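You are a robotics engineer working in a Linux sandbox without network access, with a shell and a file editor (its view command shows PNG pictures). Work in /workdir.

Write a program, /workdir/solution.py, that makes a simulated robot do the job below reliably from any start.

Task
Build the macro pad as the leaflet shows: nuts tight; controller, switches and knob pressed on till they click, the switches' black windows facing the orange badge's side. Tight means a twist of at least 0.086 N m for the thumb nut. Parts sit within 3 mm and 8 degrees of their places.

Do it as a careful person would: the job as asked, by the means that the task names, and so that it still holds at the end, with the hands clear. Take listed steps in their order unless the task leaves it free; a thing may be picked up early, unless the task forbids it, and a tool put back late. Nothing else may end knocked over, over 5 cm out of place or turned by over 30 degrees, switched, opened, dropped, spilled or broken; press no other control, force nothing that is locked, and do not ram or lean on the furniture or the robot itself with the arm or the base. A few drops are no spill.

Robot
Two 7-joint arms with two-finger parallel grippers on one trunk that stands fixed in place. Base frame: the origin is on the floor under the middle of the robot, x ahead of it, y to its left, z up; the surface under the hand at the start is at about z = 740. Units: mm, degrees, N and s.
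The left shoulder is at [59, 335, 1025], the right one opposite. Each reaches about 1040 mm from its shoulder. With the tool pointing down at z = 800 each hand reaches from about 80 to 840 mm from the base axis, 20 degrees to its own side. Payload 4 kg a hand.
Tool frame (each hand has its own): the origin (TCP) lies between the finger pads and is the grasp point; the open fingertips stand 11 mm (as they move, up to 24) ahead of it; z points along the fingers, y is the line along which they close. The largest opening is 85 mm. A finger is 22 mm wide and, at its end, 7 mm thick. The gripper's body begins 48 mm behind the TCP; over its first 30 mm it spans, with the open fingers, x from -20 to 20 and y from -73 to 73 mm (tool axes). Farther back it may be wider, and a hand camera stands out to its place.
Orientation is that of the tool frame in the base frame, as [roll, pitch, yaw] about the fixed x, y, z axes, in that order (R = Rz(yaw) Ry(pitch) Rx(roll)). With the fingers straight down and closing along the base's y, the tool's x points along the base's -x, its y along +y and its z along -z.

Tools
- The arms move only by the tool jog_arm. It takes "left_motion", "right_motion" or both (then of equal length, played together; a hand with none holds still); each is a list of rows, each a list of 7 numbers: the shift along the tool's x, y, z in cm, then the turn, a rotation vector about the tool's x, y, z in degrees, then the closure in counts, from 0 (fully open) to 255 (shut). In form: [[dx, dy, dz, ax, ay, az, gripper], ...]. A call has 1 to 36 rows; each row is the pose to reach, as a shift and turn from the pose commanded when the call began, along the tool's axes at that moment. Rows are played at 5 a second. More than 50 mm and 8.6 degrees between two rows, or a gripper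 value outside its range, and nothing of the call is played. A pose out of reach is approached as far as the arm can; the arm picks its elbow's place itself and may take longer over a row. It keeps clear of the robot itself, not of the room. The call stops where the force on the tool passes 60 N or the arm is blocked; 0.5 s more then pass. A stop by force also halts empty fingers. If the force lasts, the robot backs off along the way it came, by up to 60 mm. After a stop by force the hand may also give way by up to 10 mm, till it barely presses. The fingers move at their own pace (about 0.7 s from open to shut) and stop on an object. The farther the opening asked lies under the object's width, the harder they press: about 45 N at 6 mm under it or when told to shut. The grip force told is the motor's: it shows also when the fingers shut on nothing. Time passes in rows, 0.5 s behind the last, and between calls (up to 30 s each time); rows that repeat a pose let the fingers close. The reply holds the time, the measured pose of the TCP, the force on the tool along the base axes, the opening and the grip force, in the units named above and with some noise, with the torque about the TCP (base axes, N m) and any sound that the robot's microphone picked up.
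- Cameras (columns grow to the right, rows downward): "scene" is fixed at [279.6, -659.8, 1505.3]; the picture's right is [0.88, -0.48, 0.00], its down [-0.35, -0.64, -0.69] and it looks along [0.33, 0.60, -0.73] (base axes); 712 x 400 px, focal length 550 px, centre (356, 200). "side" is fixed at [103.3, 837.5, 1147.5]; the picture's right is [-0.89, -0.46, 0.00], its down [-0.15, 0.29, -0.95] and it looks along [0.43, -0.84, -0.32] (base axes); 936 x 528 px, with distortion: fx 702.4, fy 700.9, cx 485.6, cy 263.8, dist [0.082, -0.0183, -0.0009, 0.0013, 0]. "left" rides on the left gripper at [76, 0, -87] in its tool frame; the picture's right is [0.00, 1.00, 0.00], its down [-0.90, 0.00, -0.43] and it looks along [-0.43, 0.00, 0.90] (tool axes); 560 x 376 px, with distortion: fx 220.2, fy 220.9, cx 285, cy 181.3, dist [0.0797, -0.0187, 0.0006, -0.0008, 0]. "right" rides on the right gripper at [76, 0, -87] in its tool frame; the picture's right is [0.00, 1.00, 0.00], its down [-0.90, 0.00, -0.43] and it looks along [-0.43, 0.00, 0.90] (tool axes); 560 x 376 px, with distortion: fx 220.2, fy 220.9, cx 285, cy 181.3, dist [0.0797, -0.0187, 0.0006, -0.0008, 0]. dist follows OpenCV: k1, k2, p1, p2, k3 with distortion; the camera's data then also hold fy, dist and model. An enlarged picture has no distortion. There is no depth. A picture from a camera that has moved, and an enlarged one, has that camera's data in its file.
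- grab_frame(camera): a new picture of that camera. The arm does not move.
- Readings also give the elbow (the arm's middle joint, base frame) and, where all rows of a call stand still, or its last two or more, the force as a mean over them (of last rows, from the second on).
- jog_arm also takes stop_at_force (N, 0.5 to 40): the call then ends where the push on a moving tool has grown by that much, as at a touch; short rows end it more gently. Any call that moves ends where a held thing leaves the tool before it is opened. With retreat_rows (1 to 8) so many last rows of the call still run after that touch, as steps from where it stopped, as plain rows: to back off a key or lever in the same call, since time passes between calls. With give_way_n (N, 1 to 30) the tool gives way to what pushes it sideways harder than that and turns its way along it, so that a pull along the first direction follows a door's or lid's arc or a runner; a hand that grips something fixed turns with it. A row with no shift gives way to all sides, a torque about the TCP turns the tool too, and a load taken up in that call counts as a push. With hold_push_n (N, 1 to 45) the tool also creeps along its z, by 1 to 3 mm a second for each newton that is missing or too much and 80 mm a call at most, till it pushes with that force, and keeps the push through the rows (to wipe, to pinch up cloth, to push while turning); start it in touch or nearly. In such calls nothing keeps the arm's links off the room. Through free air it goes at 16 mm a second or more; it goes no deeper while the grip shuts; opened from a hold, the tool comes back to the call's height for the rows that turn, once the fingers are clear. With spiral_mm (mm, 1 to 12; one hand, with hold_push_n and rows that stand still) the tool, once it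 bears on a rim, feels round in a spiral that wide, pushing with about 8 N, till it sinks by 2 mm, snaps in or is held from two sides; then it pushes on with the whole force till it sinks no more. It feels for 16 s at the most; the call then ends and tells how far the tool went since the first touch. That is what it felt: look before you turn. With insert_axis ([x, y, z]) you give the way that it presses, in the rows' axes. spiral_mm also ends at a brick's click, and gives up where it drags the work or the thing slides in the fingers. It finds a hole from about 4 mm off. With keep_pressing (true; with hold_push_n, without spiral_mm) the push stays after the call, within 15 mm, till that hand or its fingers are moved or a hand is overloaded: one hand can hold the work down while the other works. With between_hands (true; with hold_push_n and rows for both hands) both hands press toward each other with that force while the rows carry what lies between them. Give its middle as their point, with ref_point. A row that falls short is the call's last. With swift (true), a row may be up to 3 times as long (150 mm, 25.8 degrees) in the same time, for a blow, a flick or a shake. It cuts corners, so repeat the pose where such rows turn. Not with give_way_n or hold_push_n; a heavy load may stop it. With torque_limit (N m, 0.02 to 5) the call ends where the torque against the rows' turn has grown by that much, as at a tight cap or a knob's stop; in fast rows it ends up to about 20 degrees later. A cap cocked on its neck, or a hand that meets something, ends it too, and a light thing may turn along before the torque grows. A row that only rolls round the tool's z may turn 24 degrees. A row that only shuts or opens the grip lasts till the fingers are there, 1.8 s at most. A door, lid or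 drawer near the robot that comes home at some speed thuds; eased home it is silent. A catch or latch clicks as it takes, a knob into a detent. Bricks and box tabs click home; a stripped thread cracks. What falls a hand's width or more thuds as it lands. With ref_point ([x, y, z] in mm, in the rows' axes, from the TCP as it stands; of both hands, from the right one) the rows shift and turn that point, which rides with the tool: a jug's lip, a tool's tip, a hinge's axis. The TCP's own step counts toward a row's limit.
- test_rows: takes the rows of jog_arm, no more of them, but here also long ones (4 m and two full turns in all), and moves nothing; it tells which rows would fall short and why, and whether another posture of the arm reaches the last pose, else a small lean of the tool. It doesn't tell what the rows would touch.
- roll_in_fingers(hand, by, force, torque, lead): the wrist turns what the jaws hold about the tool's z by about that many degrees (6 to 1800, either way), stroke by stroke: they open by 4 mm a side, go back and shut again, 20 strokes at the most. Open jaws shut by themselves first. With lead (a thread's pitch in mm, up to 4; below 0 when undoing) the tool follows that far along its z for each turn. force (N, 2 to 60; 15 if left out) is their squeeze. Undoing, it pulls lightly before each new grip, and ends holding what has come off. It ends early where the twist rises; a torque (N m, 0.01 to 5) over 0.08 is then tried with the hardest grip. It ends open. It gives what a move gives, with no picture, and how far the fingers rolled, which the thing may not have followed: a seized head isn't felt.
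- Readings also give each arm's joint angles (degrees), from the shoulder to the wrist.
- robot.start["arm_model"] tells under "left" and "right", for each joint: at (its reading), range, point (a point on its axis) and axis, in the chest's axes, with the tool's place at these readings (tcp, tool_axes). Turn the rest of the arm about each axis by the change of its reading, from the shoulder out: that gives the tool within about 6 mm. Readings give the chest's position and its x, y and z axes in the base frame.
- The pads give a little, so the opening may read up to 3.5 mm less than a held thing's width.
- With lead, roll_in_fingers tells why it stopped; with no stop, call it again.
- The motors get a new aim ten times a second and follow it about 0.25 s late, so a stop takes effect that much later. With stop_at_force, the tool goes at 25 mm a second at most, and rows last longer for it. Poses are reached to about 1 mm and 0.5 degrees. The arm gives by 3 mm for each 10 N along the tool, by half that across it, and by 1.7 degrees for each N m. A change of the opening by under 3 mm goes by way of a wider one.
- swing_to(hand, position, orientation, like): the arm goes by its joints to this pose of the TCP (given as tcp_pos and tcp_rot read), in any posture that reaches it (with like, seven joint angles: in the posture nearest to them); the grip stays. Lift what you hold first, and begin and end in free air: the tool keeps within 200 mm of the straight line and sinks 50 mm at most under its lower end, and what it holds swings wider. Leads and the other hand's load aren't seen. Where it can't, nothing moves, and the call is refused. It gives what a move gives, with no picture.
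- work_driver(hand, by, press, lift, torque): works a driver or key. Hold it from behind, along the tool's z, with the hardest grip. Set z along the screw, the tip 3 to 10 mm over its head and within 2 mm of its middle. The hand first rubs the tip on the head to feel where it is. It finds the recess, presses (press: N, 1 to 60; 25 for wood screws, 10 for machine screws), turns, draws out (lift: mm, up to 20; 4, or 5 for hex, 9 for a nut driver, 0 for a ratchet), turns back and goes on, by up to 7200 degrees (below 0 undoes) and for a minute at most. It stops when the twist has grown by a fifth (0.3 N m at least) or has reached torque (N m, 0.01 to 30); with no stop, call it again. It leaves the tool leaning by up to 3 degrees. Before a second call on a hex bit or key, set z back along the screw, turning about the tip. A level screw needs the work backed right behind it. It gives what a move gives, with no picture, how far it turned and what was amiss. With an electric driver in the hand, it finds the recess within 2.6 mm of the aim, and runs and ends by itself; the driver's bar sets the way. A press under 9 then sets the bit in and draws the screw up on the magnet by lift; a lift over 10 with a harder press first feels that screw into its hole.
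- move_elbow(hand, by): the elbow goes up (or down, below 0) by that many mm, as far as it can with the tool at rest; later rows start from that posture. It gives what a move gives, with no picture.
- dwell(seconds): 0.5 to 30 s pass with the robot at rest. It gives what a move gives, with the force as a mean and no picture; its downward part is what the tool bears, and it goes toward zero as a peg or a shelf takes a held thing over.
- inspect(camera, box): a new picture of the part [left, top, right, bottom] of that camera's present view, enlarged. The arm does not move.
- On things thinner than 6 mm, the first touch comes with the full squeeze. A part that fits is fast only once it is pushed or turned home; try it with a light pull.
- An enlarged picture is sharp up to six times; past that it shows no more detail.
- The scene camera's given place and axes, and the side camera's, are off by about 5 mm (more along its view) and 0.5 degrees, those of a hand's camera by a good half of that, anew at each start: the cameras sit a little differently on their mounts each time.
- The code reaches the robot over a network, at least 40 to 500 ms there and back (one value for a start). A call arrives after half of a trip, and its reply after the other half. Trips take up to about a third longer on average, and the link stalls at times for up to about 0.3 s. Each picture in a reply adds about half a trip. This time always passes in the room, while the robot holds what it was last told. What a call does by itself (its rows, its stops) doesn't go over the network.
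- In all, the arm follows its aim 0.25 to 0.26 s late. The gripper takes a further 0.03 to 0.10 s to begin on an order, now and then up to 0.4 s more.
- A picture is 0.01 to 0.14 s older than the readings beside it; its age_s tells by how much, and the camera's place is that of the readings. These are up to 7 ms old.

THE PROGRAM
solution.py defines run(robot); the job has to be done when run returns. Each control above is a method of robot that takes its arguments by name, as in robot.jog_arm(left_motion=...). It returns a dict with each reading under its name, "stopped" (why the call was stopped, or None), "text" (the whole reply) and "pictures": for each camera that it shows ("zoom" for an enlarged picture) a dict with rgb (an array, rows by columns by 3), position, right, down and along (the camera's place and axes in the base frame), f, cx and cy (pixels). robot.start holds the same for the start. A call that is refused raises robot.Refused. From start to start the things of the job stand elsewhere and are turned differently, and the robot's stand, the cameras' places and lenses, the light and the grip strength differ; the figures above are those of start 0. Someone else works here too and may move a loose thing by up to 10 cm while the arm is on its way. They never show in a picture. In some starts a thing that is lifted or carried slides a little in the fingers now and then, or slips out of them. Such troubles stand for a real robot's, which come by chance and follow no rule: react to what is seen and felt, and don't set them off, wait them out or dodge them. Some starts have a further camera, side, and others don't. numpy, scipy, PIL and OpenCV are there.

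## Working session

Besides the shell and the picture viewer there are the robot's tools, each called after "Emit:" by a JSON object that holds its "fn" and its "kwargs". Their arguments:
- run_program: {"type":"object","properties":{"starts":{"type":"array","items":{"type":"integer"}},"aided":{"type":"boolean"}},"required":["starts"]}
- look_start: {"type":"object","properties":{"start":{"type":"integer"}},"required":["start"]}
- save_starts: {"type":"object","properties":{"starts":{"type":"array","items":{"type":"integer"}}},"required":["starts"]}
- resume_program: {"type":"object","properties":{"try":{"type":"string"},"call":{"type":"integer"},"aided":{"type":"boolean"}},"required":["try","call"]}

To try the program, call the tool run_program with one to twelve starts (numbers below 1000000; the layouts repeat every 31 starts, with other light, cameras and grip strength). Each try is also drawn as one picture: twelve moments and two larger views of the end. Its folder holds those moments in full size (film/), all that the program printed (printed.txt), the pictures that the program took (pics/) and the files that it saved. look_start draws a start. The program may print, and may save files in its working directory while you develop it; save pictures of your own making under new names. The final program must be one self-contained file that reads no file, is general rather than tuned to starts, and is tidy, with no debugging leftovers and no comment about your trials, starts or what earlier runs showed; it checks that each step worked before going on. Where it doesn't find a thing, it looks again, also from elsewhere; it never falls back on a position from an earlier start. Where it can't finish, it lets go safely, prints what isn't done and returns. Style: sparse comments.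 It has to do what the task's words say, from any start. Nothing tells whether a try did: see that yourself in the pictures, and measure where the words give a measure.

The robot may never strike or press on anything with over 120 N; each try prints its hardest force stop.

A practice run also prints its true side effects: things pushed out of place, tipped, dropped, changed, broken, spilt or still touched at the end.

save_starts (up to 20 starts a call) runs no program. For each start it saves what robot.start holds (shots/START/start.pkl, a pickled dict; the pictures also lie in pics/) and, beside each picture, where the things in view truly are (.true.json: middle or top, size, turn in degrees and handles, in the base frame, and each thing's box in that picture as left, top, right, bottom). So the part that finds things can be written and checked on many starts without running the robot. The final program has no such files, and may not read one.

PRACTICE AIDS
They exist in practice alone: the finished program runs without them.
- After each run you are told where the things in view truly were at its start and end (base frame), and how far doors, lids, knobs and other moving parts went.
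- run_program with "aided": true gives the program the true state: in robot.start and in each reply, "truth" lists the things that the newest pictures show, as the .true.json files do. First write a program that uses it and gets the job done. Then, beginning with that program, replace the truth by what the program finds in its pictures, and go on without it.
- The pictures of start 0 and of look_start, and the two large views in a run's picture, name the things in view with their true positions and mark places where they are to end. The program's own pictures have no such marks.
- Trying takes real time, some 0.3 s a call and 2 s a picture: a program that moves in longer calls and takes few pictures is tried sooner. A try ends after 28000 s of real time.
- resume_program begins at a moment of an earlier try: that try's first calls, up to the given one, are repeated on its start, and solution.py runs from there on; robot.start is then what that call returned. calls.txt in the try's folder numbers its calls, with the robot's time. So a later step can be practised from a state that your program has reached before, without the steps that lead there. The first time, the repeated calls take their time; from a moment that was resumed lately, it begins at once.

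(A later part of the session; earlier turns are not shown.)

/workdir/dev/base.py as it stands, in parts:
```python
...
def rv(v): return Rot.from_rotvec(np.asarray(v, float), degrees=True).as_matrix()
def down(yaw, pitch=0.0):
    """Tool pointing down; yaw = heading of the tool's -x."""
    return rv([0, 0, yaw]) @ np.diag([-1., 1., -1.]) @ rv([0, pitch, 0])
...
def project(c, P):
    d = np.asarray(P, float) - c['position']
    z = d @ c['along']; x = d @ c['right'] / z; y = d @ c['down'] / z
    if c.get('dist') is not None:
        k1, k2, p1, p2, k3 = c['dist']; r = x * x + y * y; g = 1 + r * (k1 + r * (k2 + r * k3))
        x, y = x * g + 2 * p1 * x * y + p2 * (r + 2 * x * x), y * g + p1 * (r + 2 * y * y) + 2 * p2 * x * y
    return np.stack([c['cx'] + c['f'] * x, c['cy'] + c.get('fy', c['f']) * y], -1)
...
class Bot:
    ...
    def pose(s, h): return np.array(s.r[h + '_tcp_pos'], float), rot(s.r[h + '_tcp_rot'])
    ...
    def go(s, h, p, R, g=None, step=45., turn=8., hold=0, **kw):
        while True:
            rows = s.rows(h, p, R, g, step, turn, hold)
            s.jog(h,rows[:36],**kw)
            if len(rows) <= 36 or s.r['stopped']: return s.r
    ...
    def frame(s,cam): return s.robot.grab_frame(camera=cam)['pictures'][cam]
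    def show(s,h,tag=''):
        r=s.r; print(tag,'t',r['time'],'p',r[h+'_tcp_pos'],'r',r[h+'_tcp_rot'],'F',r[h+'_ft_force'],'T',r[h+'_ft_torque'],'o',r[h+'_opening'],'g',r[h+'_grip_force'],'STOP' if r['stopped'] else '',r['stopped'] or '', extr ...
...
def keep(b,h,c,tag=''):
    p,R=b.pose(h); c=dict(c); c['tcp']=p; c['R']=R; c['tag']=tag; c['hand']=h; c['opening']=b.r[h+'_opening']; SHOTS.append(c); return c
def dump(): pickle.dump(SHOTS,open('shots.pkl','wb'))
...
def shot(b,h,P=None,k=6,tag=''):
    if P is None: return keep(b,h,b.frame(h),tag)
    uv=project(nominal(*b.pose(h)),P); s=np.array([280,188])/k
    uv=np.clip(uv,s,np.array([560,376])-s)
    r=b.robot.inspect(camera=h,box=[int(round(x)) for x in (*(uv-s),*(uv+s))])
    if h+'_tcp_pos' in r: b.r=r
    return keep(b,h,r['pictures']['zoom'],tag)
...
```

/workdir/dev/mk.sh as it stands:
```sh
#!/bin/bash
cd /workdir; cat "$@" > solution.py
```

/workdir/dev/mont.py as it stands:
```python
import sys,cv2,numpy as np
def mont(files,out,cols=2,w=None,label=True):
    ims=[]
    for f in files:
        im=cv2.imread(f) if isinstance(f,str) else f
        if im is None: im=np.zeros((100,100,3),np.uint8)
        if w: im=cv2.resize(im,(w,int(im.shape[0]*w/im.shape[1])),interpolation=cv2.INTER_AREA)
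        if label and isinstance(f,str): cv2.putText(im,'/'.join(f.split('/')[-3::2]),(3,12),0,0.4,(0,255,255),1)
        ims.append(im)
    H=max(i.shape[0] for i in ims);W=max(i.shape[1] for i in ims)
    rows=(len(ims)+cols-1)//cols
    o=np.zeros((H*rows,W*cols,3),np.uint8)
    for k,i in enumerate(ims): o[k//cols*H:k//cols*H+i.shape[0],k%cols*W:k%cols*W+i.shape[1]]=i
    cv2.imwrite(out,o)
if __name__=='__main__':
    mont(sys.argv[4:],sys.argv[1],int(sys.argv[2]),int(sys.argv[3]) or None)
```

Emit:
{"fn": "run_program", "kwargs": {"starts": [1,4,5,8,9,13], "aided": true}}

```text
start 1: the program ran to its end; ended at 36 s after 32 calls; force stops 0; side effects: none; picture: runs/007_start1/film.png
truly, at the start (base frame, mm): steel base middle [540.0, 87.0, 754.0], turned -178.0 degrees; bottom frame middle [742.0, 326.0, 754.0], turned -85.0 degrees; pad circuit board middle [502.0, 270.0, 750.0], turned -70.0 degrees; spacer frame middle [573.0, 311.0, 754.0], turned -85.0 degrees; switch plate middle [827.0, 333.0, 753.0], turned -85.0 degrees; thumb nut middle [675.0, 159.0, 745.0], turned 46.0 degrees; thumb nut middle [718.0, 79.0, 745.0], turned 64.0 degrees; thumb nut middle [700.0, -15.0, 745.0], turned -107.0 degrees; thumb nut middle [480.0, -238.0, 745.0], turned -132.0 degrees; plug-in controller middle [728.0, 36.0, 746.0], turned -72.0 degrees; pad switch middle [586.0, 21.0, 747.0], turned 39.0 degrees; pad switch middle [728.0, -300.0, 747.0], turned -5.0 degrees; pad switch middle [681.0, 40.0, 747.0], turned 150.0 degrees; pad switch middle [515.0, 17.0, 747.0], turned 5.0 degrees; pad switch middle [681.0, -213.0, 752.0], turned -111.0 degrees; pad switch middle [632.0, -45.0, 748.0], turned -36.0 degrees
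truly, at the end (base frame, mm): steel base middle [540.0, 87.0, 754.0], turned -178.0 degrees; bottom frame middle [742.0, 326.0, 754.0], turned -85.0 degrees; pad circuit board middle [502.0, 270.0, 750.0], turned -70.0 degrees; spacer frame middle [573.0, 311.0, 754.0], turned -85.0 degrees; switch plate middle [827.0, 333.0, 753.0], turned -85.0 degrees; thumb nut middle [675.0, 159.0, 745.0], turned 46.0 degrees; thumb nut middle [718.0, 79.0, 745.0], turned 64.0 degrees; thumb nut middle [700.0, -15.0, 745.0], turned -107.0 degrees; thumb nut middle [480.0, -238.0, 745.0], turned -132.0 degrees; plug-in controller middle [728.0, 36.0, 746.0], turned -72.0 degrees; pad switch middle [586.0, 21.0, 747.0], turned 39.0 degrees; pad switch middle [728.0, -300.0, 747.0], turned -5.0 degrees; pad switch middle [681.0, 40.0, 747.0], turned 150.0 degrees; pad switch middle [515.0, 17.0, 747.0], turned 5.0 degrees; pad switch middle [681.0, -213.0, 752.0], turned -111.0 degrees; pad switch middle [632.0, -45.0, 748.0], turned -36.0 degrees

start 4: the program ran to its end; ended at 38 s after 32 calls; force stops 0; side effects: none; picture: runs/007_start4/film.png
truly, at the start (base frame, mm): steel base middle [490.0, 148.0, 754.0], turned 1.0 degrees; bottom frame middle [560.0, 362.0, 754.0], turned -100.0 degrees; pad circuit board middle [734.0, 358.0, 758.0], turned -170.0 degrees; spacer frame middle [393.0, 393.0, 754.0], turned -100.0 degrees; switch plate middle [644.0, 347.0, 753.0], turned -100.0 degrees; thumb nut middle [660.0, 159.0, 745.0], turned 40.0 degrees; thumb nut middle [358.0, -92.0, 745.0], turned -52.0 degrees; thumb nut middle [670.0, -344.0, 745.0], turned -169.0 degrees; thumb nut middle [623.0, -89.0, 749.0], turned -114.0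 degrees; plug-in controller middle [671.0, -27.0, 746.0], turned -13.0 degrees; pad switch middle [497.0, -227.0, 755.0], turned -164.0 degrees; pad switch middle [560.0, 12.0, 747.0], turned -44.0 degrees; pad switch middle [694.0, -158.0, 751.0], turned 117.0 degrees; pad switch middle [715.0, -172.0, 752.0], turned -4.0 degrees; pad switch middle [676.0, 91.0, 747.0], turned -156.0 degrees; pad switch middle [589.0, -222.0, 748.0], turned -87.0 degrees
truly, at the end (base frame, mm): steel base middle [490.0, 148.0, 754.0], turned 1.0 degrees; bottom frame middle [560.0, 362.0, 754.0], turned -100.0 degrees; pad circuit board middle [734.0, 358.0, 758.0], turned -170.0 degrees; spacer frame middle [393.0, 393.0, 754.0], turned -100.0 degrees; switch plate middle [644.0, 347.0, 753.0], turned -100.0 degrees; thumb nut middle [660.0, 159.0, 745.0], turned 40.0 degrees; thumb nut middle [358.0, -92.0, 745.0], turned -52.0 degrees; thumb nut middle [670.0, -344.0, 745.0], turned -169.0 degrees; thumb nut middle [623.0, -89.0, 749.0], turned -114.0 degrees; plug-in controller middle [671.0, -27.0, 746.0], turned -13.0 degrees; pad switch middle [497.0, -227.0, 755.0], turned -164.0 degrees; pad switch middle [560.0, 12.0, 747.0], turned -44.0 degrees; pad switch middle [694.0, -158.0, 751.0], turned 117.0 degrees; pad switch middle [715.0, -172.0, 752.0], turned -4.0 degrees; pad switch middle [676.0, 91.0, 747.0], turned -156.0 degrees; pad switch middle [589.0, -222.0, 748.0], turned -87.0 degrees

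start 5: the program ran to its end; ended at 18 s after 26 calls; force stops 0; side effects: none; picture: runs/007_start5/film.png
truly, at the start (base frame, mm): steel base middle [437.0, 33.0, 754.0], turned 161.0 degrees; bottom frame middle [634.0, 287.0, 754.0], turned -81.0 degrees; pad circuit board middle [550.0, 274.0, 762.0], turned -81.0 degrees; spacer frame middle [466.0, 261.0, 754.0], turned -81.0 degrees; switch plate middle [718.0, 300.0, 753.0], turned -81.0 degrees; thumb nut middle [677.0, 108.0, 745.0], turned -49.0 degrees; thumb nut middle [722.0, 85.0, 745.0], turned -90.0 degrees; thumb nut middle [809.0, -128.0, 745.0], turned -29.0 degrees; thumb nut middle [416.0, -117.0, 745.0], turned -105.0 degrees; plug-in controller middle [572.0, 128.0, 746.0], turned 62.0 degrees; pad switch middle [427.0, -59.0, 747.0], turned -113.0 degrees; pad switch middle [735.0, -13.0, 747.0], turned -129.0 degrees; pad switch middle [756.0, 42.0, 747.0], turned -44.0 degrees; pad switch middle [634.0, -44.0, 747.0], turned -17.0 degrees; pad switch middle [561.0, -329.0, 753.0], turned -61.0 degrees; pad switch middle [694.0, -320.0, 747.0], turned 22.0 degrees
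truly, at the end (base frame, mm): steel base middle [437.0, 33.0, 754.0], turned 161.0 degrees; bottom frame middle [634.0, 287.0, 754.0], turned -81.0 degrees; pad circuit board middle [550.0, 274.0, 762.0], turned -81.0 degrees; spacer frame middle [466.0, 261.0, 754.0], turned -81.0 degrees; switch plate middle [718.0, 300.0, 753.0], turned -81.0 degrees; thumb nut middle [677.0, 108.0, 745.0], turned -49.0 degrees; thumb nut middle [722.0, 85.0, 745.0], turned -90.0 degrees; thumb nut middle [809.0, -128.0, 745.0], turned -29.0 degrees; thumb nut middle [416.0, -117.0, 745.0], turned -105.0 degrees; plug-in controller middle [572.0, 128.0, 746.0], turned 62.0 degrees; pad switch middle [427.0, -59.0, 747.0], turned -113.0 degrees; pad switch middle [735.0, -13.0, 747.0], turned -129.0 degrees; pad switch middle [756.0, 42.0, 747.0], turned -44.0 degrees; pad switch middle [634.0, -44.0, 747.0], turned -17.0 degrees; pad switch middle [561.0, -329.0, 753.0], turned -61.0 degrees; pad switch middle [694.0, -320.0, 747.0], turned 22.0 degrees

start 8: the program ran to its end; ended at 29 s after 32 calls; force stops 0; side effects: none; picture: runs/007_start8/film.png
truly, at the start (base frame, mm): steel base middle [467.0, 23.0, 754.0], turned 179.0 degrees; bottom frame middle [650.0, 346.0, 754.0], turned -82.0 degrees; pad circuit board middle [566.0, 334.0, 762.0], turned -82.0 degrees; spacer frame middle [482.0, 323.0, 754.0], turned -82.0 degrees; switch plate middle [734.0, 357.0, 753.0], turned -82.0 degrees; thumb nut middle [690.0, 43.0, 745.0], turned -4.0 degrees; thumb nut middle [409.0, -246.0, 745.0], turned 133.0 degrees; thumb nut middle [786.0, 13.0, 745.0], turned -46.0 degrees; thumb nut middle [613.0, 82.0, 745.0], turned -173.0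 degrees; plug-in controller middle [739.0, -42.0, 746.0], turned -154.0 degrees; pad switch middle [492.0, -62.0, 747.0], turned 107.0 degrees; pad switch middle [673.0, -216.0, 752.0], turned 88.0 degrees; pad switch middle [599.0, 118.0, 747.0], turned -35.0 degrees; pad switch middle [679.0, -185.0, 751.0], turned -12.0 degrees; pad switch middle [626.0, -71.0, 755.0], turned -87.0 degrees; pad switch middle [489.0, -291.0, 748.0], turned -36.0 degrees
truly, at the end (base frame, mm): steel base middle [467.0, 23.0, 754.0], turned 179.0 degrees; bottom frame middle [650.0, 346.0, 754.0], turned -82.0 degrees; pad circuit board middle [566.0, 334.0, 762.0], turned -82.0 degrees; spacer frame middle [482.0, 323.0, 754.0], turned -82.0 degrees; switch plate middle [734.0, 357.0, 753.0], turned -82.0 degrees; thumb nut middle [690.0, 43.0, 745.0], turned -4.0 degrees; thumb nut middle [409.0, -246.0, 745.0], turned 133.0 degrees; thumb nut middle [786.0, 13.0, 745.0], turned -46.0 degrees; thumb nut middle [613.0, 82.0, 745.0], turned -173.0 degrees; plug-in controller middle [739.0, -42.0, 746.0], turned -154.0 degrees; pad switch middle [492.0, -62.0, 747.0], turned 107.0 degrees; pad switch middle [673.0, -216.0, 752.0], turned 88.0 degrees; pad switch middle [599.0, 118.0, 747.0], turned -35.0 degrees; pad switch middle [679.0, -185.0, 751.0], turned -12.0 degrees; pad switch middle [626.0, -71.0, 755.0], turned -87.0 degrees; pad switch middle [489.0, -291.0, 748.0], turned -36.0 degrees

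start 9: the program ran to its end; ended at 23 s after 26 calls; force stops 0; side effects: none; picture: runs/007_start9/film.png
truly, at the start (base frame, mm): steel base middle [479.0, -60.0, 754.0], turned 152.0 degrees; bottom frame middle [658.0, 272.0, 754.0], turned -83.0 degrees; pad circuit board middle [574.0, 261.0, 762.0], turned -83.0 degrees; spacer frame middle [489.0, 250.0, 754.0], turned -83.0 degrees; switch plate middle [742.0, 283.0, 753.0], turned -83.0 degrees; thumb nut middle [752.0, -299.0, 749.0], turned 104.0 degrees; thumb nut middle [683.0, 136.0, 745.0], turned 130.0 degrees; thumb nut middle [790.0, -304.0, 747.0], turned -11.0 degrees; thumb nut middle [680.0, -273.0, 749.0], turned -114.0 degrees; plug-in controller middle [669.0, -31.0, 746.0], turned 99.0 degrees; pad switch middle [544.0, -372.0, 748.0], turned 54.0 degrees; pad switch middle [670.0, -76.0, 747.0], turned 11.0 degrees; pad switch middle [466.0, 75.0, 747.0], turned -80.0 degrees; pad switch middle [496.0, -220.0, 747.0], turned 18.0 degrees; pad switch middle [806.0, -347.0, 748.0], turned -69.0 degrees; pad switch middle [471.0, -155.0, 747.0], turned 7.0 degrees
truly, at the end (base frame, mm): steel base middle [479.0, -60.0, 754.0], turned 152.0 degrees; bottom frame middle [658.0, 272.0, 754.0], turned -83.0 degrees; pad circuit board middle [574.0, 261.0, 762.0], turned -83.0 degrees; spacer frame middle [489.0, 250.0, 754.0], turned -83.0 degrees; switch plate middle [742.0, 283.0, 753.0], turned -83.0 degrees; thumb nut middle [752.0, -299.0, 749.0], turned 104.0 degrees; thumb nut middle [683.0, 136.0, 745.0], turned 130.0 degrees; thumb nut middle [790.0, -304.0, 747.0], turned -11.0 degrees; thumb nut middle [680.0, -273.0, 749.0], turned -114.0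 degrees; plug-in controller middle [669.0, -31.0, 746.0], turned 99.0 degrees; pad switch middle [544.0, -372.0, 748.0], turned 54.0 degrees; pad switch middle [670.0, -76.0, 747.0], turned 11.0 degrees; pad switch middle [466.0, 75.0, 747.0], turned -80.0 degrees; pad switch middle [496.0, -220.0, 747.0], turned 18.0 degrees; pad switch middle [806.0, -347.0, 748.0], turned -69.0 degrees; pad switch middle [471.0, -155.0, 747.0], turned 7.0 degrees

start 13: the program ran to its end; ended at 29 s after 26 calls; force stops 0; side effects: none; picture: runs/007_start13/film.png
truly, at the start (base frame, mm): steel base middle [723.0, -8.0, 754.0], turned 117.0 degrees; bottom frame middle [713.0, 224.0, 754.0], turned -97.0 degrees; pad circuit board middle [628.0, 235.0, 762.0], turned -97.0 degrees; spacer frame middle [544.0, 246.0, 754.0], turned -97.0 degrees; switch plate middle [797.0, 213.0, 753.0], turned -97.0 degrees; thumb nut middle [422.0, -77.0, 745.0], turned -19.0 degrees; thumb nut middle [515.0, 22.0, 745.0], turned -102.0 degrees; thumb nut middle [519.0, -82.0, 745.0], turned -177.0 degrees; thumb nut middle [683.0, -254.0, 749.0], turned -74.0 degrees; plug-in controller middle [539.0, -25.0, 746.0], turned -78.0 degrees; pad switch middle [850.0, -401.0, 747.0], turned 35.0 degrees; pad switch middle [750.0, -137.0, 747.0], turned 101.0 degrees; pad switch middle [508.0, -208.0, 747.0], turned 138.0 degrees; pad switch middle [750.0, -275.0, 751.0], turned -4.0 degrees; pad switch middle [616.0, -90.0, 747.0], turned -158.0 degrees; pad switch middle [630.0, -303.0, 747.0], turned -84.0 degrees
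truly, at the end (base frame, mm): steel base middle [723.0, -8.0, 754.0], turned 117.0 degrees; bottom frame middle [713.0, 224.0, 754.0], turned -97.0 degrees; pad circuit board middle [628.0, 235.0, 762.0], turned -97.0 degrees; spacer frame middle [544.0, 246.0, 754.0], turned -97.0 degrees; switch plate middle [797.0, 213.0, 753.0], turned -97.0 degrees; thumb nut middle [422.0, -77.0, 745.0], turned -19.0 degrees; thumb nut middle [515.0, 22.0, 745.0], turned -102.0 degrees; thumb nut middle [519.0, -82.0, 745.0], turned -177.0 degrees; thumb nut middle [683.0, -254.0, 749.0], turned -74.0 degrees; plug-in controller middle [539.0, -25.0, 746.0], turned -78.0 degrees; pad switch middle [850.0, -401.0, 747.0], turned 35.0 degrees; pad switch middle [750.0, -137.0, 747.0], turned 101.0 degrees; pad switch middle [508.0, -208.0, 747.0], turned 138.0 degrees; pad switch middle [750.0, -275.0, 751.0], turned -4.0 degrees; pad switch middle [616.0, -90.0, 747.0], turned -158.0 degrees; pad switch middle [630.0, -303.0, 747.0], turned -84.0 degrees
```

```bash
cd /workdir; ls -lt --time-style=full-iso runs/*/shots.pkl runs/*/solution.py | head -14
```

```text
-rw-r--r-- 1 agent agent 12205266 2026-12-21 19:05:19.460102448 +0000 runs/007_start4/shots.pkl
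-rw-r--r-- 1 agent agent 10313467 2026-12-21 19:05:01.528101965 +0000 runs/007_start9/shots.pkl
-rw-r--r-- 1 agent agent 12205266 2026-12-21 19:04:39.032101359 +0000 runs/007_start1/shots.pkl
-rw-r--r-- 1 agent agent 12205266 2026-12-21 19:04:35.672101268 +0000 runs/007_start8/shots.pkl
-rw-r--r-- 1 agent agent 10313467 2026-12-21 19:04:28.408101073 +0000 runs/007_start13/shots.pkl
-rw-r--r-- 1 agent agent 10313467 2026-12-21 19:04:22.400100911 +0000 runs/007_start5/shots.pkl
-rw-r--r-- 1 agent agent     5549 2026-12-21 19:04:19.036092247 +0000 runs/007_start9/solution.py
-rw-r--r-- 1 agent agent     5549 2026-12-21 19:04:18.702269678 +0000 runs/007_start4/solution.py
-rw-r--r-- 1 agent agent     5549 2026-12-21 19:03:41.232152084 +0000 runs/007_start5/solution.py
-rw-r--r-- 1 agent agent     5549 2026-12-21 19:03:41.037044693 +0000 runs/007_start13/solution.py
-rw-r--r-- 1 agent agent     5549 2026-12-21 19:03:40.908845075 +0000 runs/007_start1/solution.py
-rw-r--r-- 1 agent agent     5549 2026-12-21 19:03:40.705408071 +0000 runs/007_start8/solution.py
-rw-r--r-- 1 agent agent 16404790 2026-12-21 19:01:05.296095602 +0000 runs/006_start0/shots.pkl
-rw-r--r-- 1 agent agent     5202 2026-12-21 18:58:16.428943261 +0000 runs/006_start0/solution.py
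```

```bash
cd /workdir; cat > dev/t.py <<'E'
import sys,glob; sys.path.insert(0,'/workdir/dev')
from base import *
from mont import mont
def mosaic(V,res=1.):
    X,Y=np.meshgrid(np.arange(960,260,-res),np.arange(560,-540,-res),indexing='ij')
    P=np.stack([X,Y,np.full_like(X,746)],-1); out=np.zeros((*X.shape,3),np.uint8); best=np.full(X.shape,-1.)
    for c in V:
        uv=project(c,P).astype(np.float32); im=cv2.remap(c['rgb'],uv[...,0],uv[...,1],cv2.INTER_LINEAR)
        s=np.minimum(np.minimum(uv[...,0],559-uv[...,0]),np.minimum(uv[...,1],375-uv[...,1])*1.5); m=(s>best)&(s>0)&((P-c['position'])@c['along']>0)
        out[m]=im[m];best[m]=s[m]
    return out
ims=[];ly=[];lf=[]
for s in(4,9,13,8,1,5):
    S=pickle.load(open(f'runs/007_start{s}/shots.pkl','rb'))
    ims.append(mosaic([c for c in S if c['tag']=='survey'],1.3)[...,::-1])
    ly+=[c['rgb'][50:330,130:430,::-1] for c in S if c['tag']=='lying']
    print([c['truth']['tilt'] for c in S if c['tag']=='lying'])
mont(ims[:4],'dev/m1.png',2);mont(ly,'dev/m2.png',6)
E
python3 dev/t.py
```

```text
[110, 110, 110, 119, 119, 119]
[119, 119, 119]
[72, 72, 72]
[119, 119, 119, 30, 30, 30]
[111, 111, 111, 110, 110, 110]
[139, 139, 139]
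```

View /workdir/dev/m1.png

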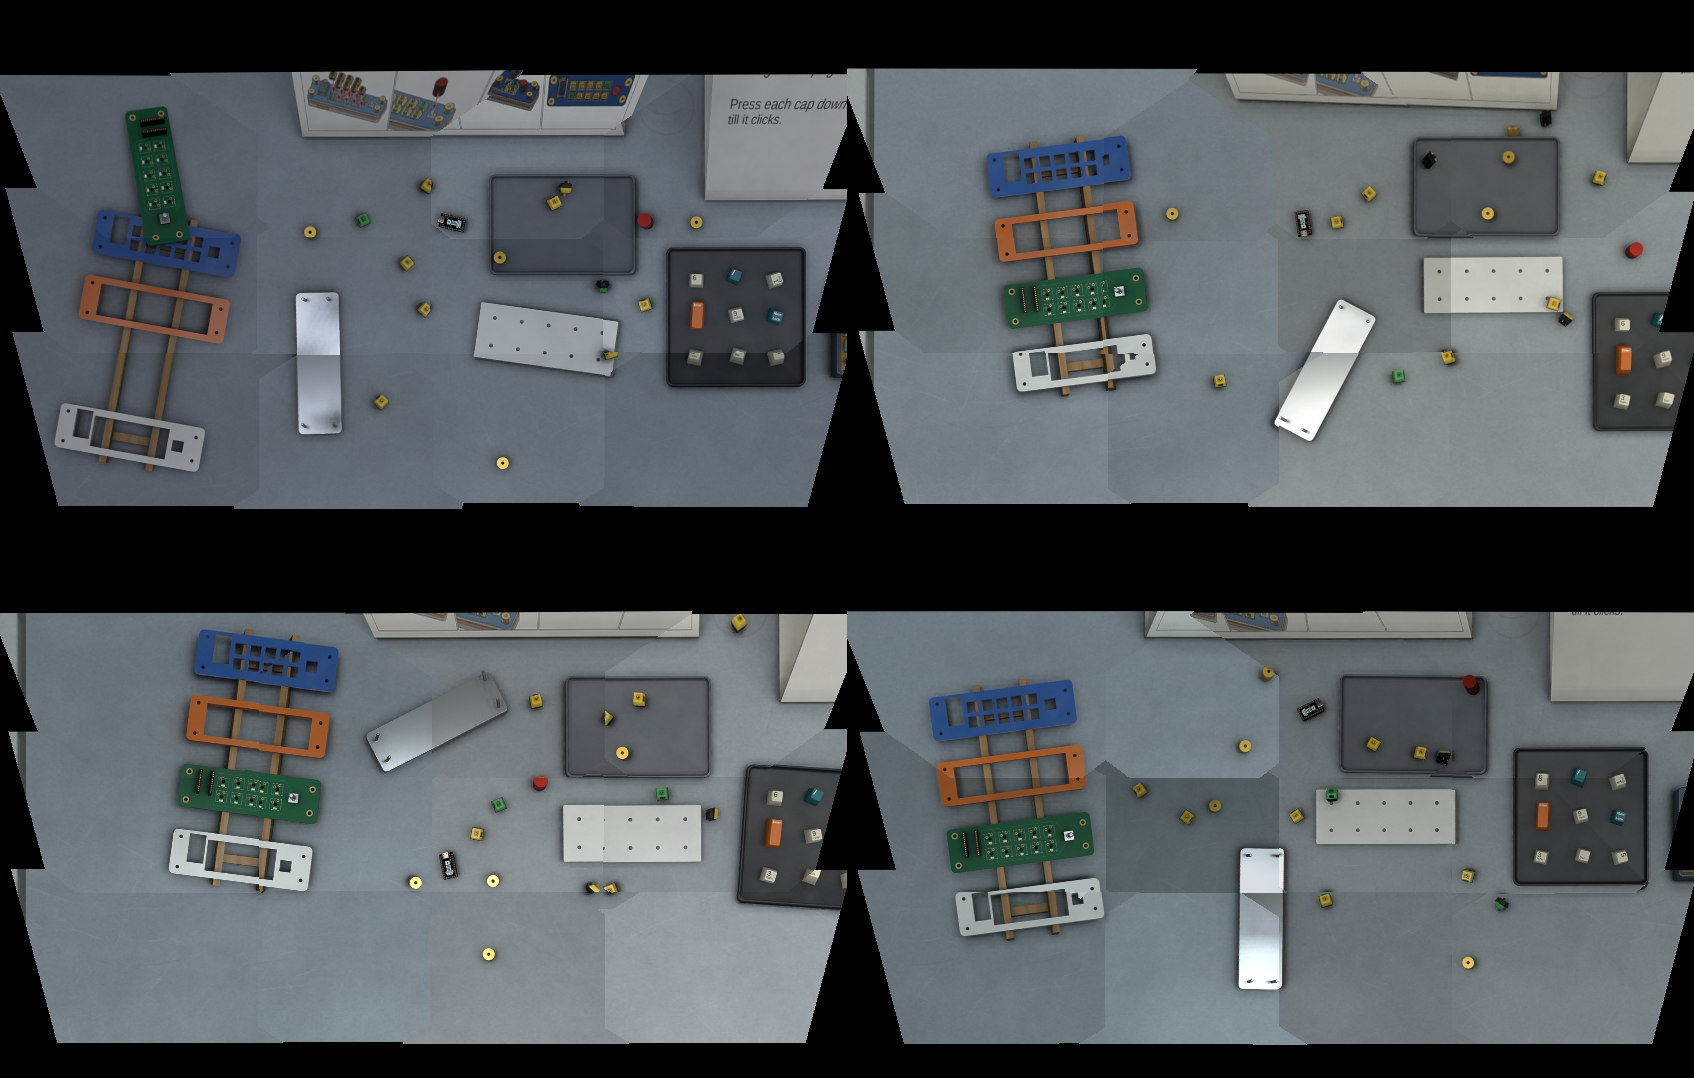

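View /workdir/dev/m2.png

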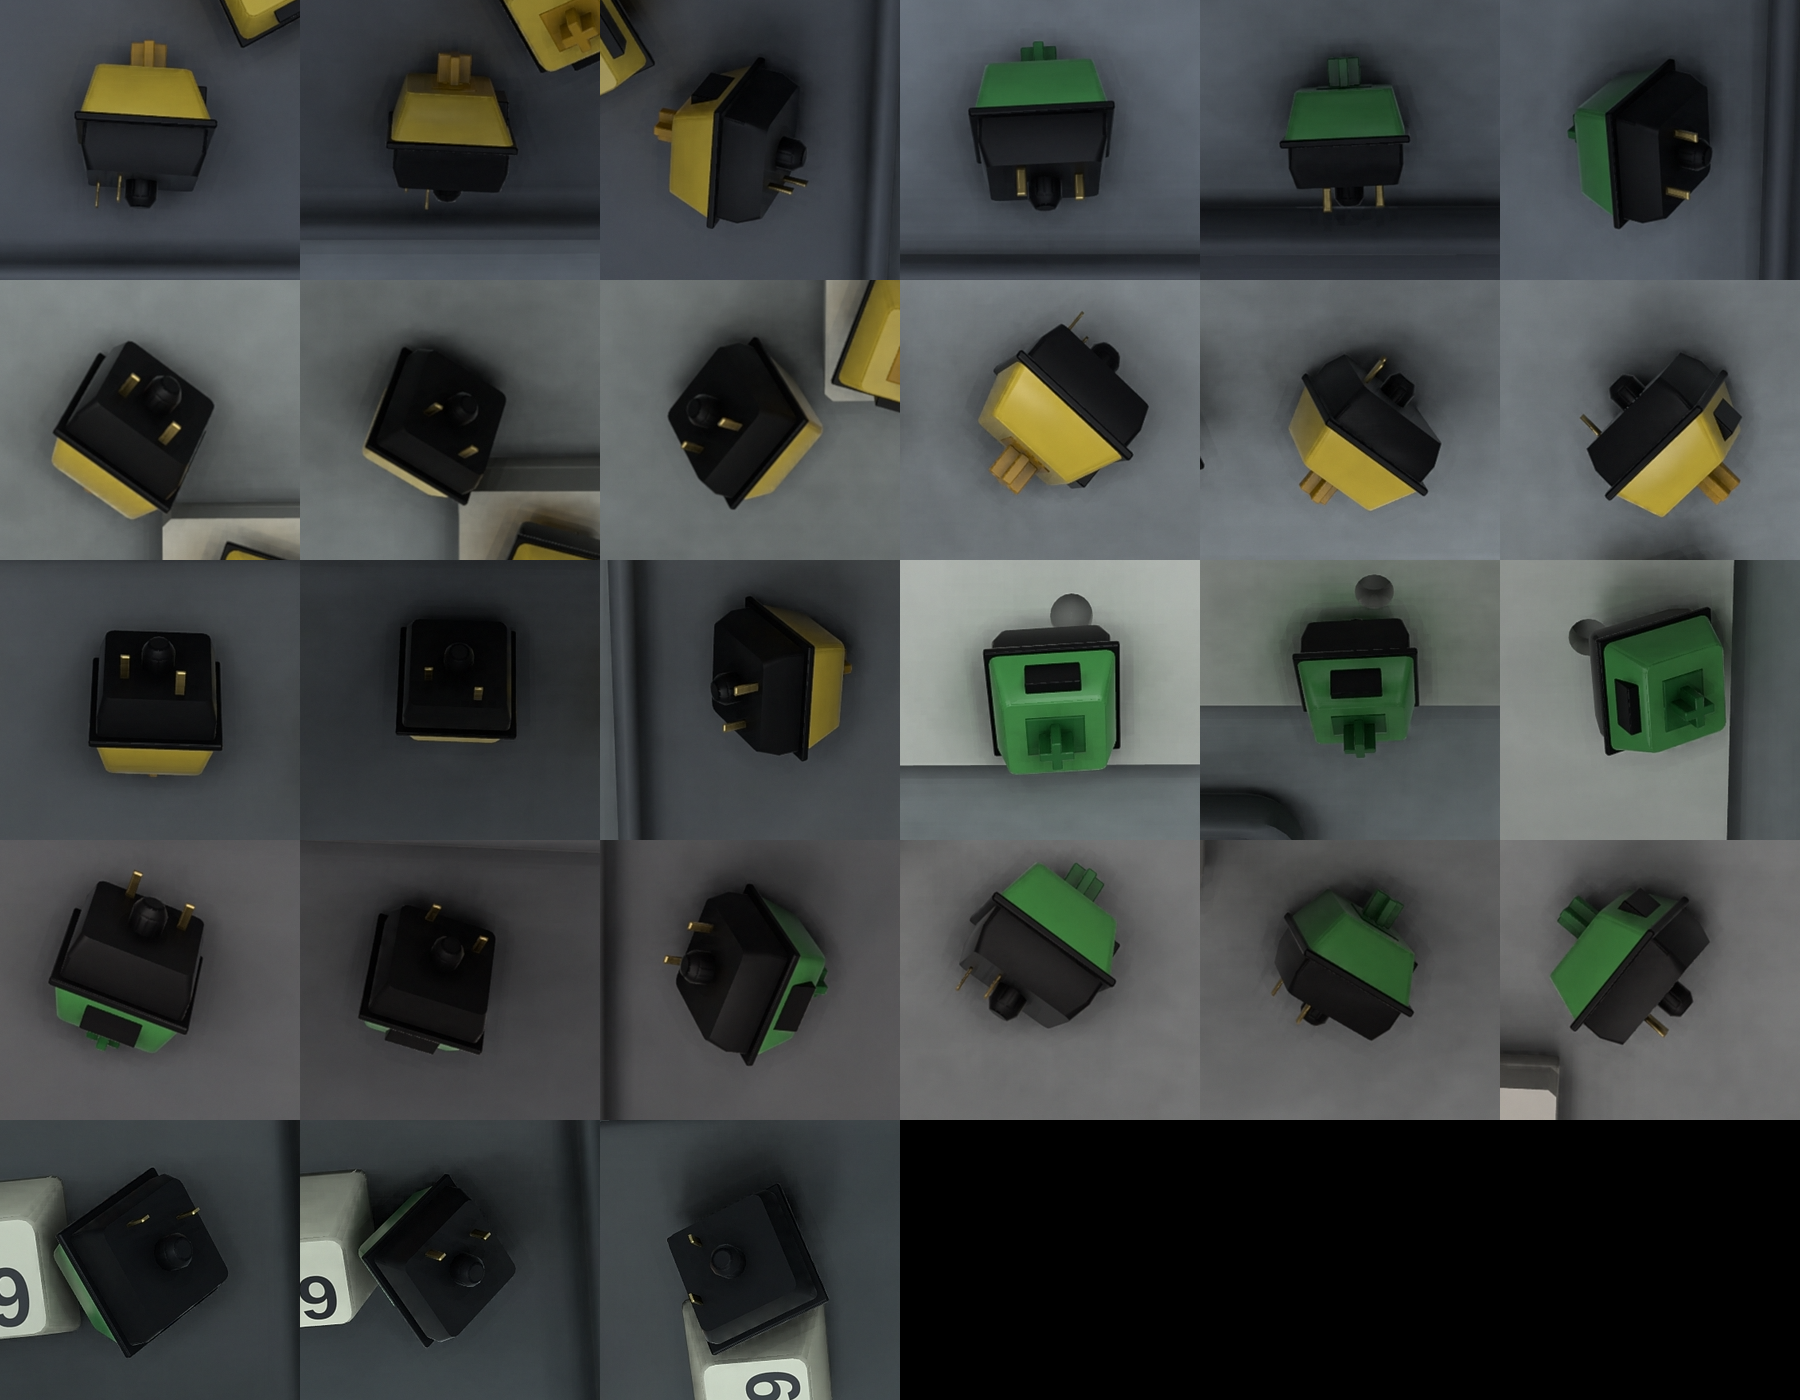

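```bash
cd /workdir
cat >> dev/base.py <<'E'
class Bot2(Bot):
    def __init__(s,robot):
        Bot.__init__(s,robot); s.cmd={h:s.pose(h) for h in s.g}
    def rows(s, h, p, R, g=None, step=45., turn=8., hold=0):
        p0, R0 = s.cmd[h]
        d = R0.T @ (np.asarray(p, float) - p0); a = Rot.from_matrix(R0.T @ R).as_rotvec(degrees=True)
        n = max(1, math.ceil(np.linalg.norm(d) / step), math.ceil(np.linalg.norm(a) / turn))
        if g is not None: s.g[h] = g
        return [[*(d * min(k, n) / n / 10), *(a * min(k, n) / n), s.g[h]] for k in range(1, n + 1 + hold)]
    def jog(s,h,rows,**kw):
        Bot.jog(s,h,rows,**kw); p,R=s.cmd[h]; l=np.array(rows[-1],float)
        s.cmd[h]=(p+R@l[:3]*10,R@rv(l[3:6]))
        if s.r['stopped'] or 'short' in s.r['text'] or 'hold_push_n' in kw: s.cmd[h]=s.pose(h)
        return s.r
    def err(s,h):
        p,R=s.pose(h); return np.r_[p-s.cmd[h][0],Rot.from_matrix(R@s.cmd[h][1].T).as_rotvec(degrees=True)]
np.set_printoptions(precision=2,suppress=True,linewidth=170)
E
cat > dev/e1.py <<'E'
def run(robot):
    b=Bot2(robot); h='right'; R=down(0)
    b.go('left',[500,400,1000],down(0))
    P=np.array([480,-130,800.])
    b.go(h,P,R); print('arr',b.err(h))
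    rng=np.random.default_rng(0)
    for d in [(3,0,0),(-3,0,0),(0,3,0),(0,-3,0),(0,0,-3),(0,0,2)]:
        b.jog(h,[[*d,0,0,0,0],[0]*7]); e=b.err(h)
        b.jog(h,[[0]*7]*2); e1=b.err(h)
        b.jog(h,[[*(np.array([1,1,1])*a*(-1)**k),0,0,0,0] for k,a in enumerate([.2,.16,.12,.09,.06,.03,0])]); e2=b.err(h)
        print(d,e,e1[:3],'dith',e2)
    for k in range(3):
        b.go(h,P+rng.normal(size=3)*20*[1,1,0]+[0,0,15],R); print('arr',b.err(h))
        for j in range(5):
            b.go(h,b.cmd[h][0]-[0,0,3],R); print('  dn',b.err(h))
    b.go(h,P,R)
    for k in range(14):
        b.jog(h,[[-.03,0,0,0,0,0,0]]); print('x',b.err(h)[:3],end=' ')
    print()
    for g in (0,60,120,170,200,230,255):
        b.go(h,[480,-130,772],R,g=g,hold=3); o=b.r[h+'_opening']
        b.go(h,[480,-130,745],R,step=2,stop_at_force=3); print(g,o,b.pose(h)[0],b.r[h+'_ft_force'],b.r['stopped'],b.r['time'])
        b.jog(h,[[0,0,0,0,0,0,g]]*3);print('   ',b.pose(h)[0],b.r[h+'_ft_force'])
    print(b.r['text'])
    b.go(h,[476,-29,800],R); b.go(h,[476,-29,790],R)
    b.go(h,[476,-29,760],R,step=2,stop_at_force=2); b.show(h,'touch stem')
    keep(b,h,b.frame(h))
    for k in range(2):
        b.go(h,b.cmd[h][0]-[0,0,1.5],R); b.show(h)
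    b.go(h,[476,-29,800],R)
    shot(b,h,[476,-29,750],4)
    dump()
E
dev/mk.sh dev/base.py dev/e1.py
```

```text
(no output)
```

Emit:
{"fn": "run_program", "kwargs": {"starts": [0]}}

```text
start 0: the program ran to its end; ended at 122 s after 82 calls; force stops 0; side effects: none; picture: runs/008_start0/film.png
truly, at the start (base frame, mm): steel base middle [543.0, 10.0, 754.0], turned -90.0 degrees; bottom frame middle [635.0, 303.0, 754.0], turned -78.0 degrees; pad circuit board middle [552.0, 285.0, 762.0], turned -78.0 degrees; spacer frame middle [469.0, 267.0, 754.0], turned -78.0 degrees; switch plate middle [718.0, 320.0, 753.0], turned -78.0 degrees; thumb nut middle [451.0, 21.0, 745.0], turned 120.0 degrees; thumb nut middle [390.0, -246.0, 745.0], turned 106.0 degrees; thumb nut middle [669.0, -313.0, 750.0], turned -146.0 degrees; thumb nut middle [344.0, -45.0, 745.0], turned 126.0 degrees; plug-in controller middle [626.0, -178.0, 750.0], turned 85.0 degrees; pad switch middle [630.0, -39.0, 747.0], turned -107.0 degrees; pad switch middle [640.0, 101.0, 747.0], turned -43.0 degrees; pad switch middle [706.0, -302.0, 751.0], turned 165.0 degrees; pad switch middle [537.0, -279.0, 755.0], turned 64.0 degrees; pad switch middle [476.0, -29.0, 747.0], turned 90.0 degrees; pad switch middle [670.0, -357.0, 747.0], turned 162.0 degrees
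truly, at the end (base frame, mm): steel base middle [543.0, 10.0, 754.0], turned -90.0 degrees; bottom frame middle [635.0, 303.0, 754.0], turned -78.0 degrees; pad circuit board middle [552.0, 285.0, 762.0], turned -78.0 degrees; spacer frame middle [469.0, 267.0, 754.0], turned -78.0 degrees; switch plate middle [718.0, 320.0, 753.0], turned -78.0 degrees; thumb nut middle [451.0, 21.0, 745.0], turned 120.0 degrees; thumb nut middle [390.0, -246.0, 745.0], turned 106.0 degrees; thumb nut middle [669.0, -313.0, 750.0], turned -146.0 degrees; thumb nut middle [344.0, -45.0, 745.0], turned 126.0 degrees; plug-in controller middle [626.0, -178.0, 750.0], turned 85.0 degrees; pad switch middle [630.0, -39.0, 747.0], turned -107.0 degrees; pad switch middle [640.0, 101.0, 747.0], turned -43.0 degrees; pad switch middle [706.0, -302.0, 751.0], turned 165.0 degrees; pad switch middle [537.0, -279.0, 755.0], turned 64.0 degrees; pad switch middle [476.0, -29.0, 747.0], turned 90.0 degrees; pad switch middle [670.0, -357.0, 747.0], turned 162.0 degrees
130.8  763.6] [0.2, -0.7, 0.5]
200 18.3 [ 479.9 -129.5  764. ] [-0.5, 1.4, 0.6] stopped in row 6 (right hand): the force on the tool changed by as much as was asked; the commanded pose now lies on the row's line, as far along as the tool got 99.9
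    [ 480.1 -129.5  764. ] [-0.6, -0.1, -0.1]
230 8.9 [ 479.7 -129.8  764.3] [0.1, -0.4, 0.9] stopped in row 6 (right hand): the force on the tool changed by as much as was asked; the commanded pose now lies on the row's line, as far along as the tool got 105.3
    [ 480.  -129.8  764.3] [0.3, -0.9, -0.2]
255 0.0 [ 480.1 -130.9  763.9] [0.5, 0.9, 0.3] stopped in row 6 (right hand): the force on the tool changed by as much as was asked; the commanded pose now lies on the row's line, as far along as the tool got 110.6
    [ 480.7 -130.1  764. ] [0.6, 1.0, 1.1]
time: 112.2
left_tcp_pos: [499.3, 399.4, 999.7]
left_tcp_rot: [180.0, 0.0, 180.0]
left_ft_force: [-0.6, -0.3, -0.7]
left_mean force: [0.1, 0.03, -0.07]
left_ft_torque: [0.01, -0.01, 0.01]
left_opening: 85.0
left_grip_force: 0.2
left_joint angles: [-37.8, 26.9, -43.6, 88.3, 19.1, 72.4, 171.6]
left_elbow: [203.5, 450.4, 1403.7]
right_tcp_pos: [480.7, -130.1, 764.0]
right_tcp_rot: [-180.0, 0.1, -180.0]
right_ft_force: [0.6, 1.0, 1.1]
right_mean force: [0.07, -0.05, 0.26]
right_ft_torque: [0.01, 0.05, -0.07]
right_opening: 0.0
right_grip_force: 35.3
right_joint angles: [-0.4, 51.6, -41.5, 101.4, 46.6, 45.7, 115.1]
right_elbow: [387.2, -337.1, 1287.0]
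right joints allow a turn about the tool's z of: [360.0, -70.0]
chest position: [0.0, 0.2, 1024.6]
chest axes: [[1.0, 0.0, 0.0], [0.0, 1.0, 0.0], [0.0, 0.0, 1.0]]
touch stem t 117.3 p [476.3, -28.7, 778.2] r [-180.0, 0.1, -180.0] F [-0.7, 0.4, 1.8] T [-0.01, 0.02, -0.01] o 0.0 g 34.9 STOP stopped in row 8 (right hand): the force on the tool changed by as much as was asked; the commanded pose now lies on the row's line, as far along as the tool got right joints allow a turn about the tool's z of: [360.0, -80.0] | stopped in row 8 (right hand): the force on the tool changed by as much as was asked; the commanded pose now lies on the row's line, as far along as the tool got
 t 119.0 p [476.7, -28.5, 778.1] r [179.8, -0.2, -180.0] F [-0.4, 0.3, 3.7] T [0.0, 0.06, -0.02] o 0.0 g 34.6   right joints allow a turn about the tool's z of: [360.0, -80.0]
 t 120.1 p [477.2, -28.1, 778.3] r [179.8, -0.3, -180.0] F [-1.2, -0.9, 6.0] T [-0.02, 0.06, 0.0] o 0.0 g 35.5   right joints allow a turn about the tool's z of: [360.0, -80.0]
```

```bash
cd /workdir; head -52 runs/008*/printed.txt | cut -c1-260
```

```text
arr [-1.2 -0.5  0.3 -0.1  0.1  0. ]
(3, 0, 0) [ 0.5  0.5 -1.2 -0.   0.1 -0. ] [ 0.8  0.4 -1. ] dith [ 0.4  0.   0.6 -0.   0.  -0. ]
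(-3, 0, 0) [ 0.4 -0.5  1.3 -0.  -0.1 -0. ] [-0.1 -1.2  1.3] dith [ 0.2  0.5  0.3 -0.   0.  -0. ]
(0, 3, 0) [-1.3  0.   1.2 -0.   0.  -0. ] [-1.4  0.1  1. ] dith [ 0.6  0.5 -0.1 -0.   0.  -0. ]
(0, -3, 0) [ 0.7  0.8  0.2 -0.   0.  -0.1] [0.8 0.7 0.2] dith [ 1.1  0.4 -0.4 -0.   0.  -0. ]
(0, 0, -3) [ 2.2  1.6 -0.5 -0.   0.  -0. ] [ 2.3  1.2 -0.3] dith [ 0.4  1.1  0.3 -0.   0.  -0. ]
(0, 0, 2) [ 0.6  1.4 -1.  -0.  -0.1 -0. ] [ 0.6  1.4 -1. ] dith [-0.1  0.5  0.  -0.   0.  -0. ]
arr [ 0.29 -0.06  1.   -0.   -0.1  -0.  ]
  dn [ 0.39 -0.16  1.3  -0.    0.   -0.  ]
  dn [ 0.49  0.14  1.   -0.    0.   -0.  ]
  dn [-0.11  0.74  0.4  -0.    0.   -0.1 ]
  dn [-0.11  0.84  0.2  -0.    0.   -0.  ]
  dn [-0.01  0.64  0.4  -0.    0.   -0.  ]
arr [ 0.3   0.51 -0.6   0.1  -0.1   0.  ]
  dn [ 0.6   0.71  0.2  -0.    0.   -0.  ]
  dn [-0.2   1.01 -0.7  -0.    0.   -0.  ]
  dn [ 0.3  -0.39 -0.1  -0.    0.   -0.  ]
  dn [-0.6   0.01 -0.6  -0.    0.   -0.  ]
  dn [-0.2   0.01 -0.2  -0.    0.   -0.  ]
arr [-0.38  0.46 -0.6  -0.1   0.2  -0.1 ]
  dn [-0.48  0.26 -0.5  -0.   -0.    0.  ]
  dn [-0.18  0.36 -0.6  -0.   -0.    0.  ]
  dn [ 0.32  0.46 -0.6  -0.   -0.    0.  ]
  dn [ 0.32  0.76 -0.6  -0.   -0.    0.  ]
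  dn [ 0.42  0.56 -0.9  -0.   -0.    0.  ]
x [-1.  -0.2  0.6] x [0.  0.1 0.5] x [-0.3  0.1  0.6] x [ 0.2 -0.4  0.5] x [ 0.3  0.7 -0.5] x [0.3 0.7 0.4] x [-0.1  0.8  0.3] x [0.9 1.1 0.2] x [0.6 1.1 0.2] x [0.2 1.1 0.2] x [ 0.7  0.3 -0.7] x [ 0.3  0.3 -0.7] x [-0.   0.6  0.5] x [0.7 0.  0.4] 
0 85.3 [ 480.2 -129.8  750.8] [-0.8, 0.0, 0.4] stopped in row 13 (right hand): the force on the tool changed by as much as was asked; the commanded pose now lies on the row's line, as far along as the tool got 77.2
    [ 480.4 -129.7  750.8] [0.7, 0.3, 0.2]
60 64.8 [ 479.7 -129.8  757.5] [-0.4, -0.2, 0.6] stopped in row 9 (right hand): the force on the tool changed by as much as was asked; the commanded pose now lies on the row's line, as far along as the tool got 83.3
    [ 479.7 -129.9  757.6] [-1.4, -1.0, 0.7]
120 45.7 [ 480.2 -129.8  761.6] [-0.2, 0.2, 0.9] stopped in row 8 (right hand): the force on the tool changed by as much as was asked; the commanded pose now lies on the row's line, as far along as the tool got 89.0
    [ 479.7 -130.7  761.6] [-0.3, 1.1, 0.1]
170 28.2 [ 480.1 -130.8  763.5] [0.6, 0.5, -0.1] stopped in row 6 (right hand): the force on the tool changed by as much as was asked; the commanded pose now lies on the row's line, as far along as the tool got 94.4
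    [ 480.3 -130.8  763.6] [0.2, -0.7, 0.5]
200 18.3 [ 479.9 -129.5  764. ] [-0.5, 1.4, 0.6] stopped in row 6 (right hand): the force on the tool changed by as much as was asked; the commanded pose now lies on the row's line, as far along as the tool got 99.9
    [ 480.1 -129.5  764. ] [-0.6, -0.1, -0.1]
230 8.9 [ 479.7 -129.8  764.3] [0.1, -0.4, 0.9] stopped in row 6 (right hand): the force on the tool changed by as much as was asked; the commanded pose now lies on the row's line, as far along as the tool got 105.3
    [ 480.  -129.8  764.3] [0.3, -0.9, -0.2]
255 0.0 [ 480.1 -130.9  763.9] [0.5, 0.9, 0.3] stopped in row 6 (right hand): the force on the tool changed by as much as was asked; the commanded pose now lies on the row's line, as far along as the tool got 110.6
    [ 480.7 -130.1  764. ] [0.6, 1.0, 1.1]
time: 112.2
left_tcp_pos: [499.3, 399.4, 999.7]
left_tcp_rot: [180.0, 0.0, 180.0]
left_ft_force: [-0.6, -0.3, -0.7]
left_mean force: [0.1, 0.03, -0.07]
left_ft_torque: [0.01, -0.01, 0.01]
left_opening: 85.0
left_grip_force: 0.2
left_joint angles: [-37.8, 26.9, -43.6, 88.3, 19.1, 72.4, 171.6]
left_elbow: [203.5, 450.4, 1403.7]
right_tcp_pos: [480.7, -130.1, 764.0]
right_tcp_rot: [-180.0, 0.1, -180.0]
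```

```bash
cd /workdir
cat > dev/t.py <<'E'
import sys,glob; sys.path.insert(0,'/workdir/dev')
from base import *
from mont import mont
def ortho(c,ctr,z,res,n):
    g=(np.arange(n)-n/2)*res
    X,Y=np.meshgrid(g+ctr[0],g+ctr[1],indexing='ij')
    uv=project(c,np.stack([X,Y,np.full_like(X,z)],-1)).astype(np.float32)
    return cv2.remap(c['rgb'],uv[...,0],uv[...,1],cv2.INTER_CUBIC),uv
ims=[]
for s in(4,9,5):
    S=pickle.load(open(f'runs/007_start{s}/shots.pkl','rb'))
    for c in (S[1],S[10]):
        g=ortho(c,(400,0),740,.5,400)[0].astype(np.float32).mean(2)
        hp=cv2.GaussianBlur(g,(0,0),1.5)/(cv2.GaussianBlur(g,(0,0),10)+1)
        ims.append(cv2.cvtColor(np.clip(128+(hp-1)*4000,0,255).astype(np.uint8),8))
mont(ims[::2]+ims[1::2],'dev/m1.png',3)
E
python3 dev/t.py
```

```text
(no output)
```

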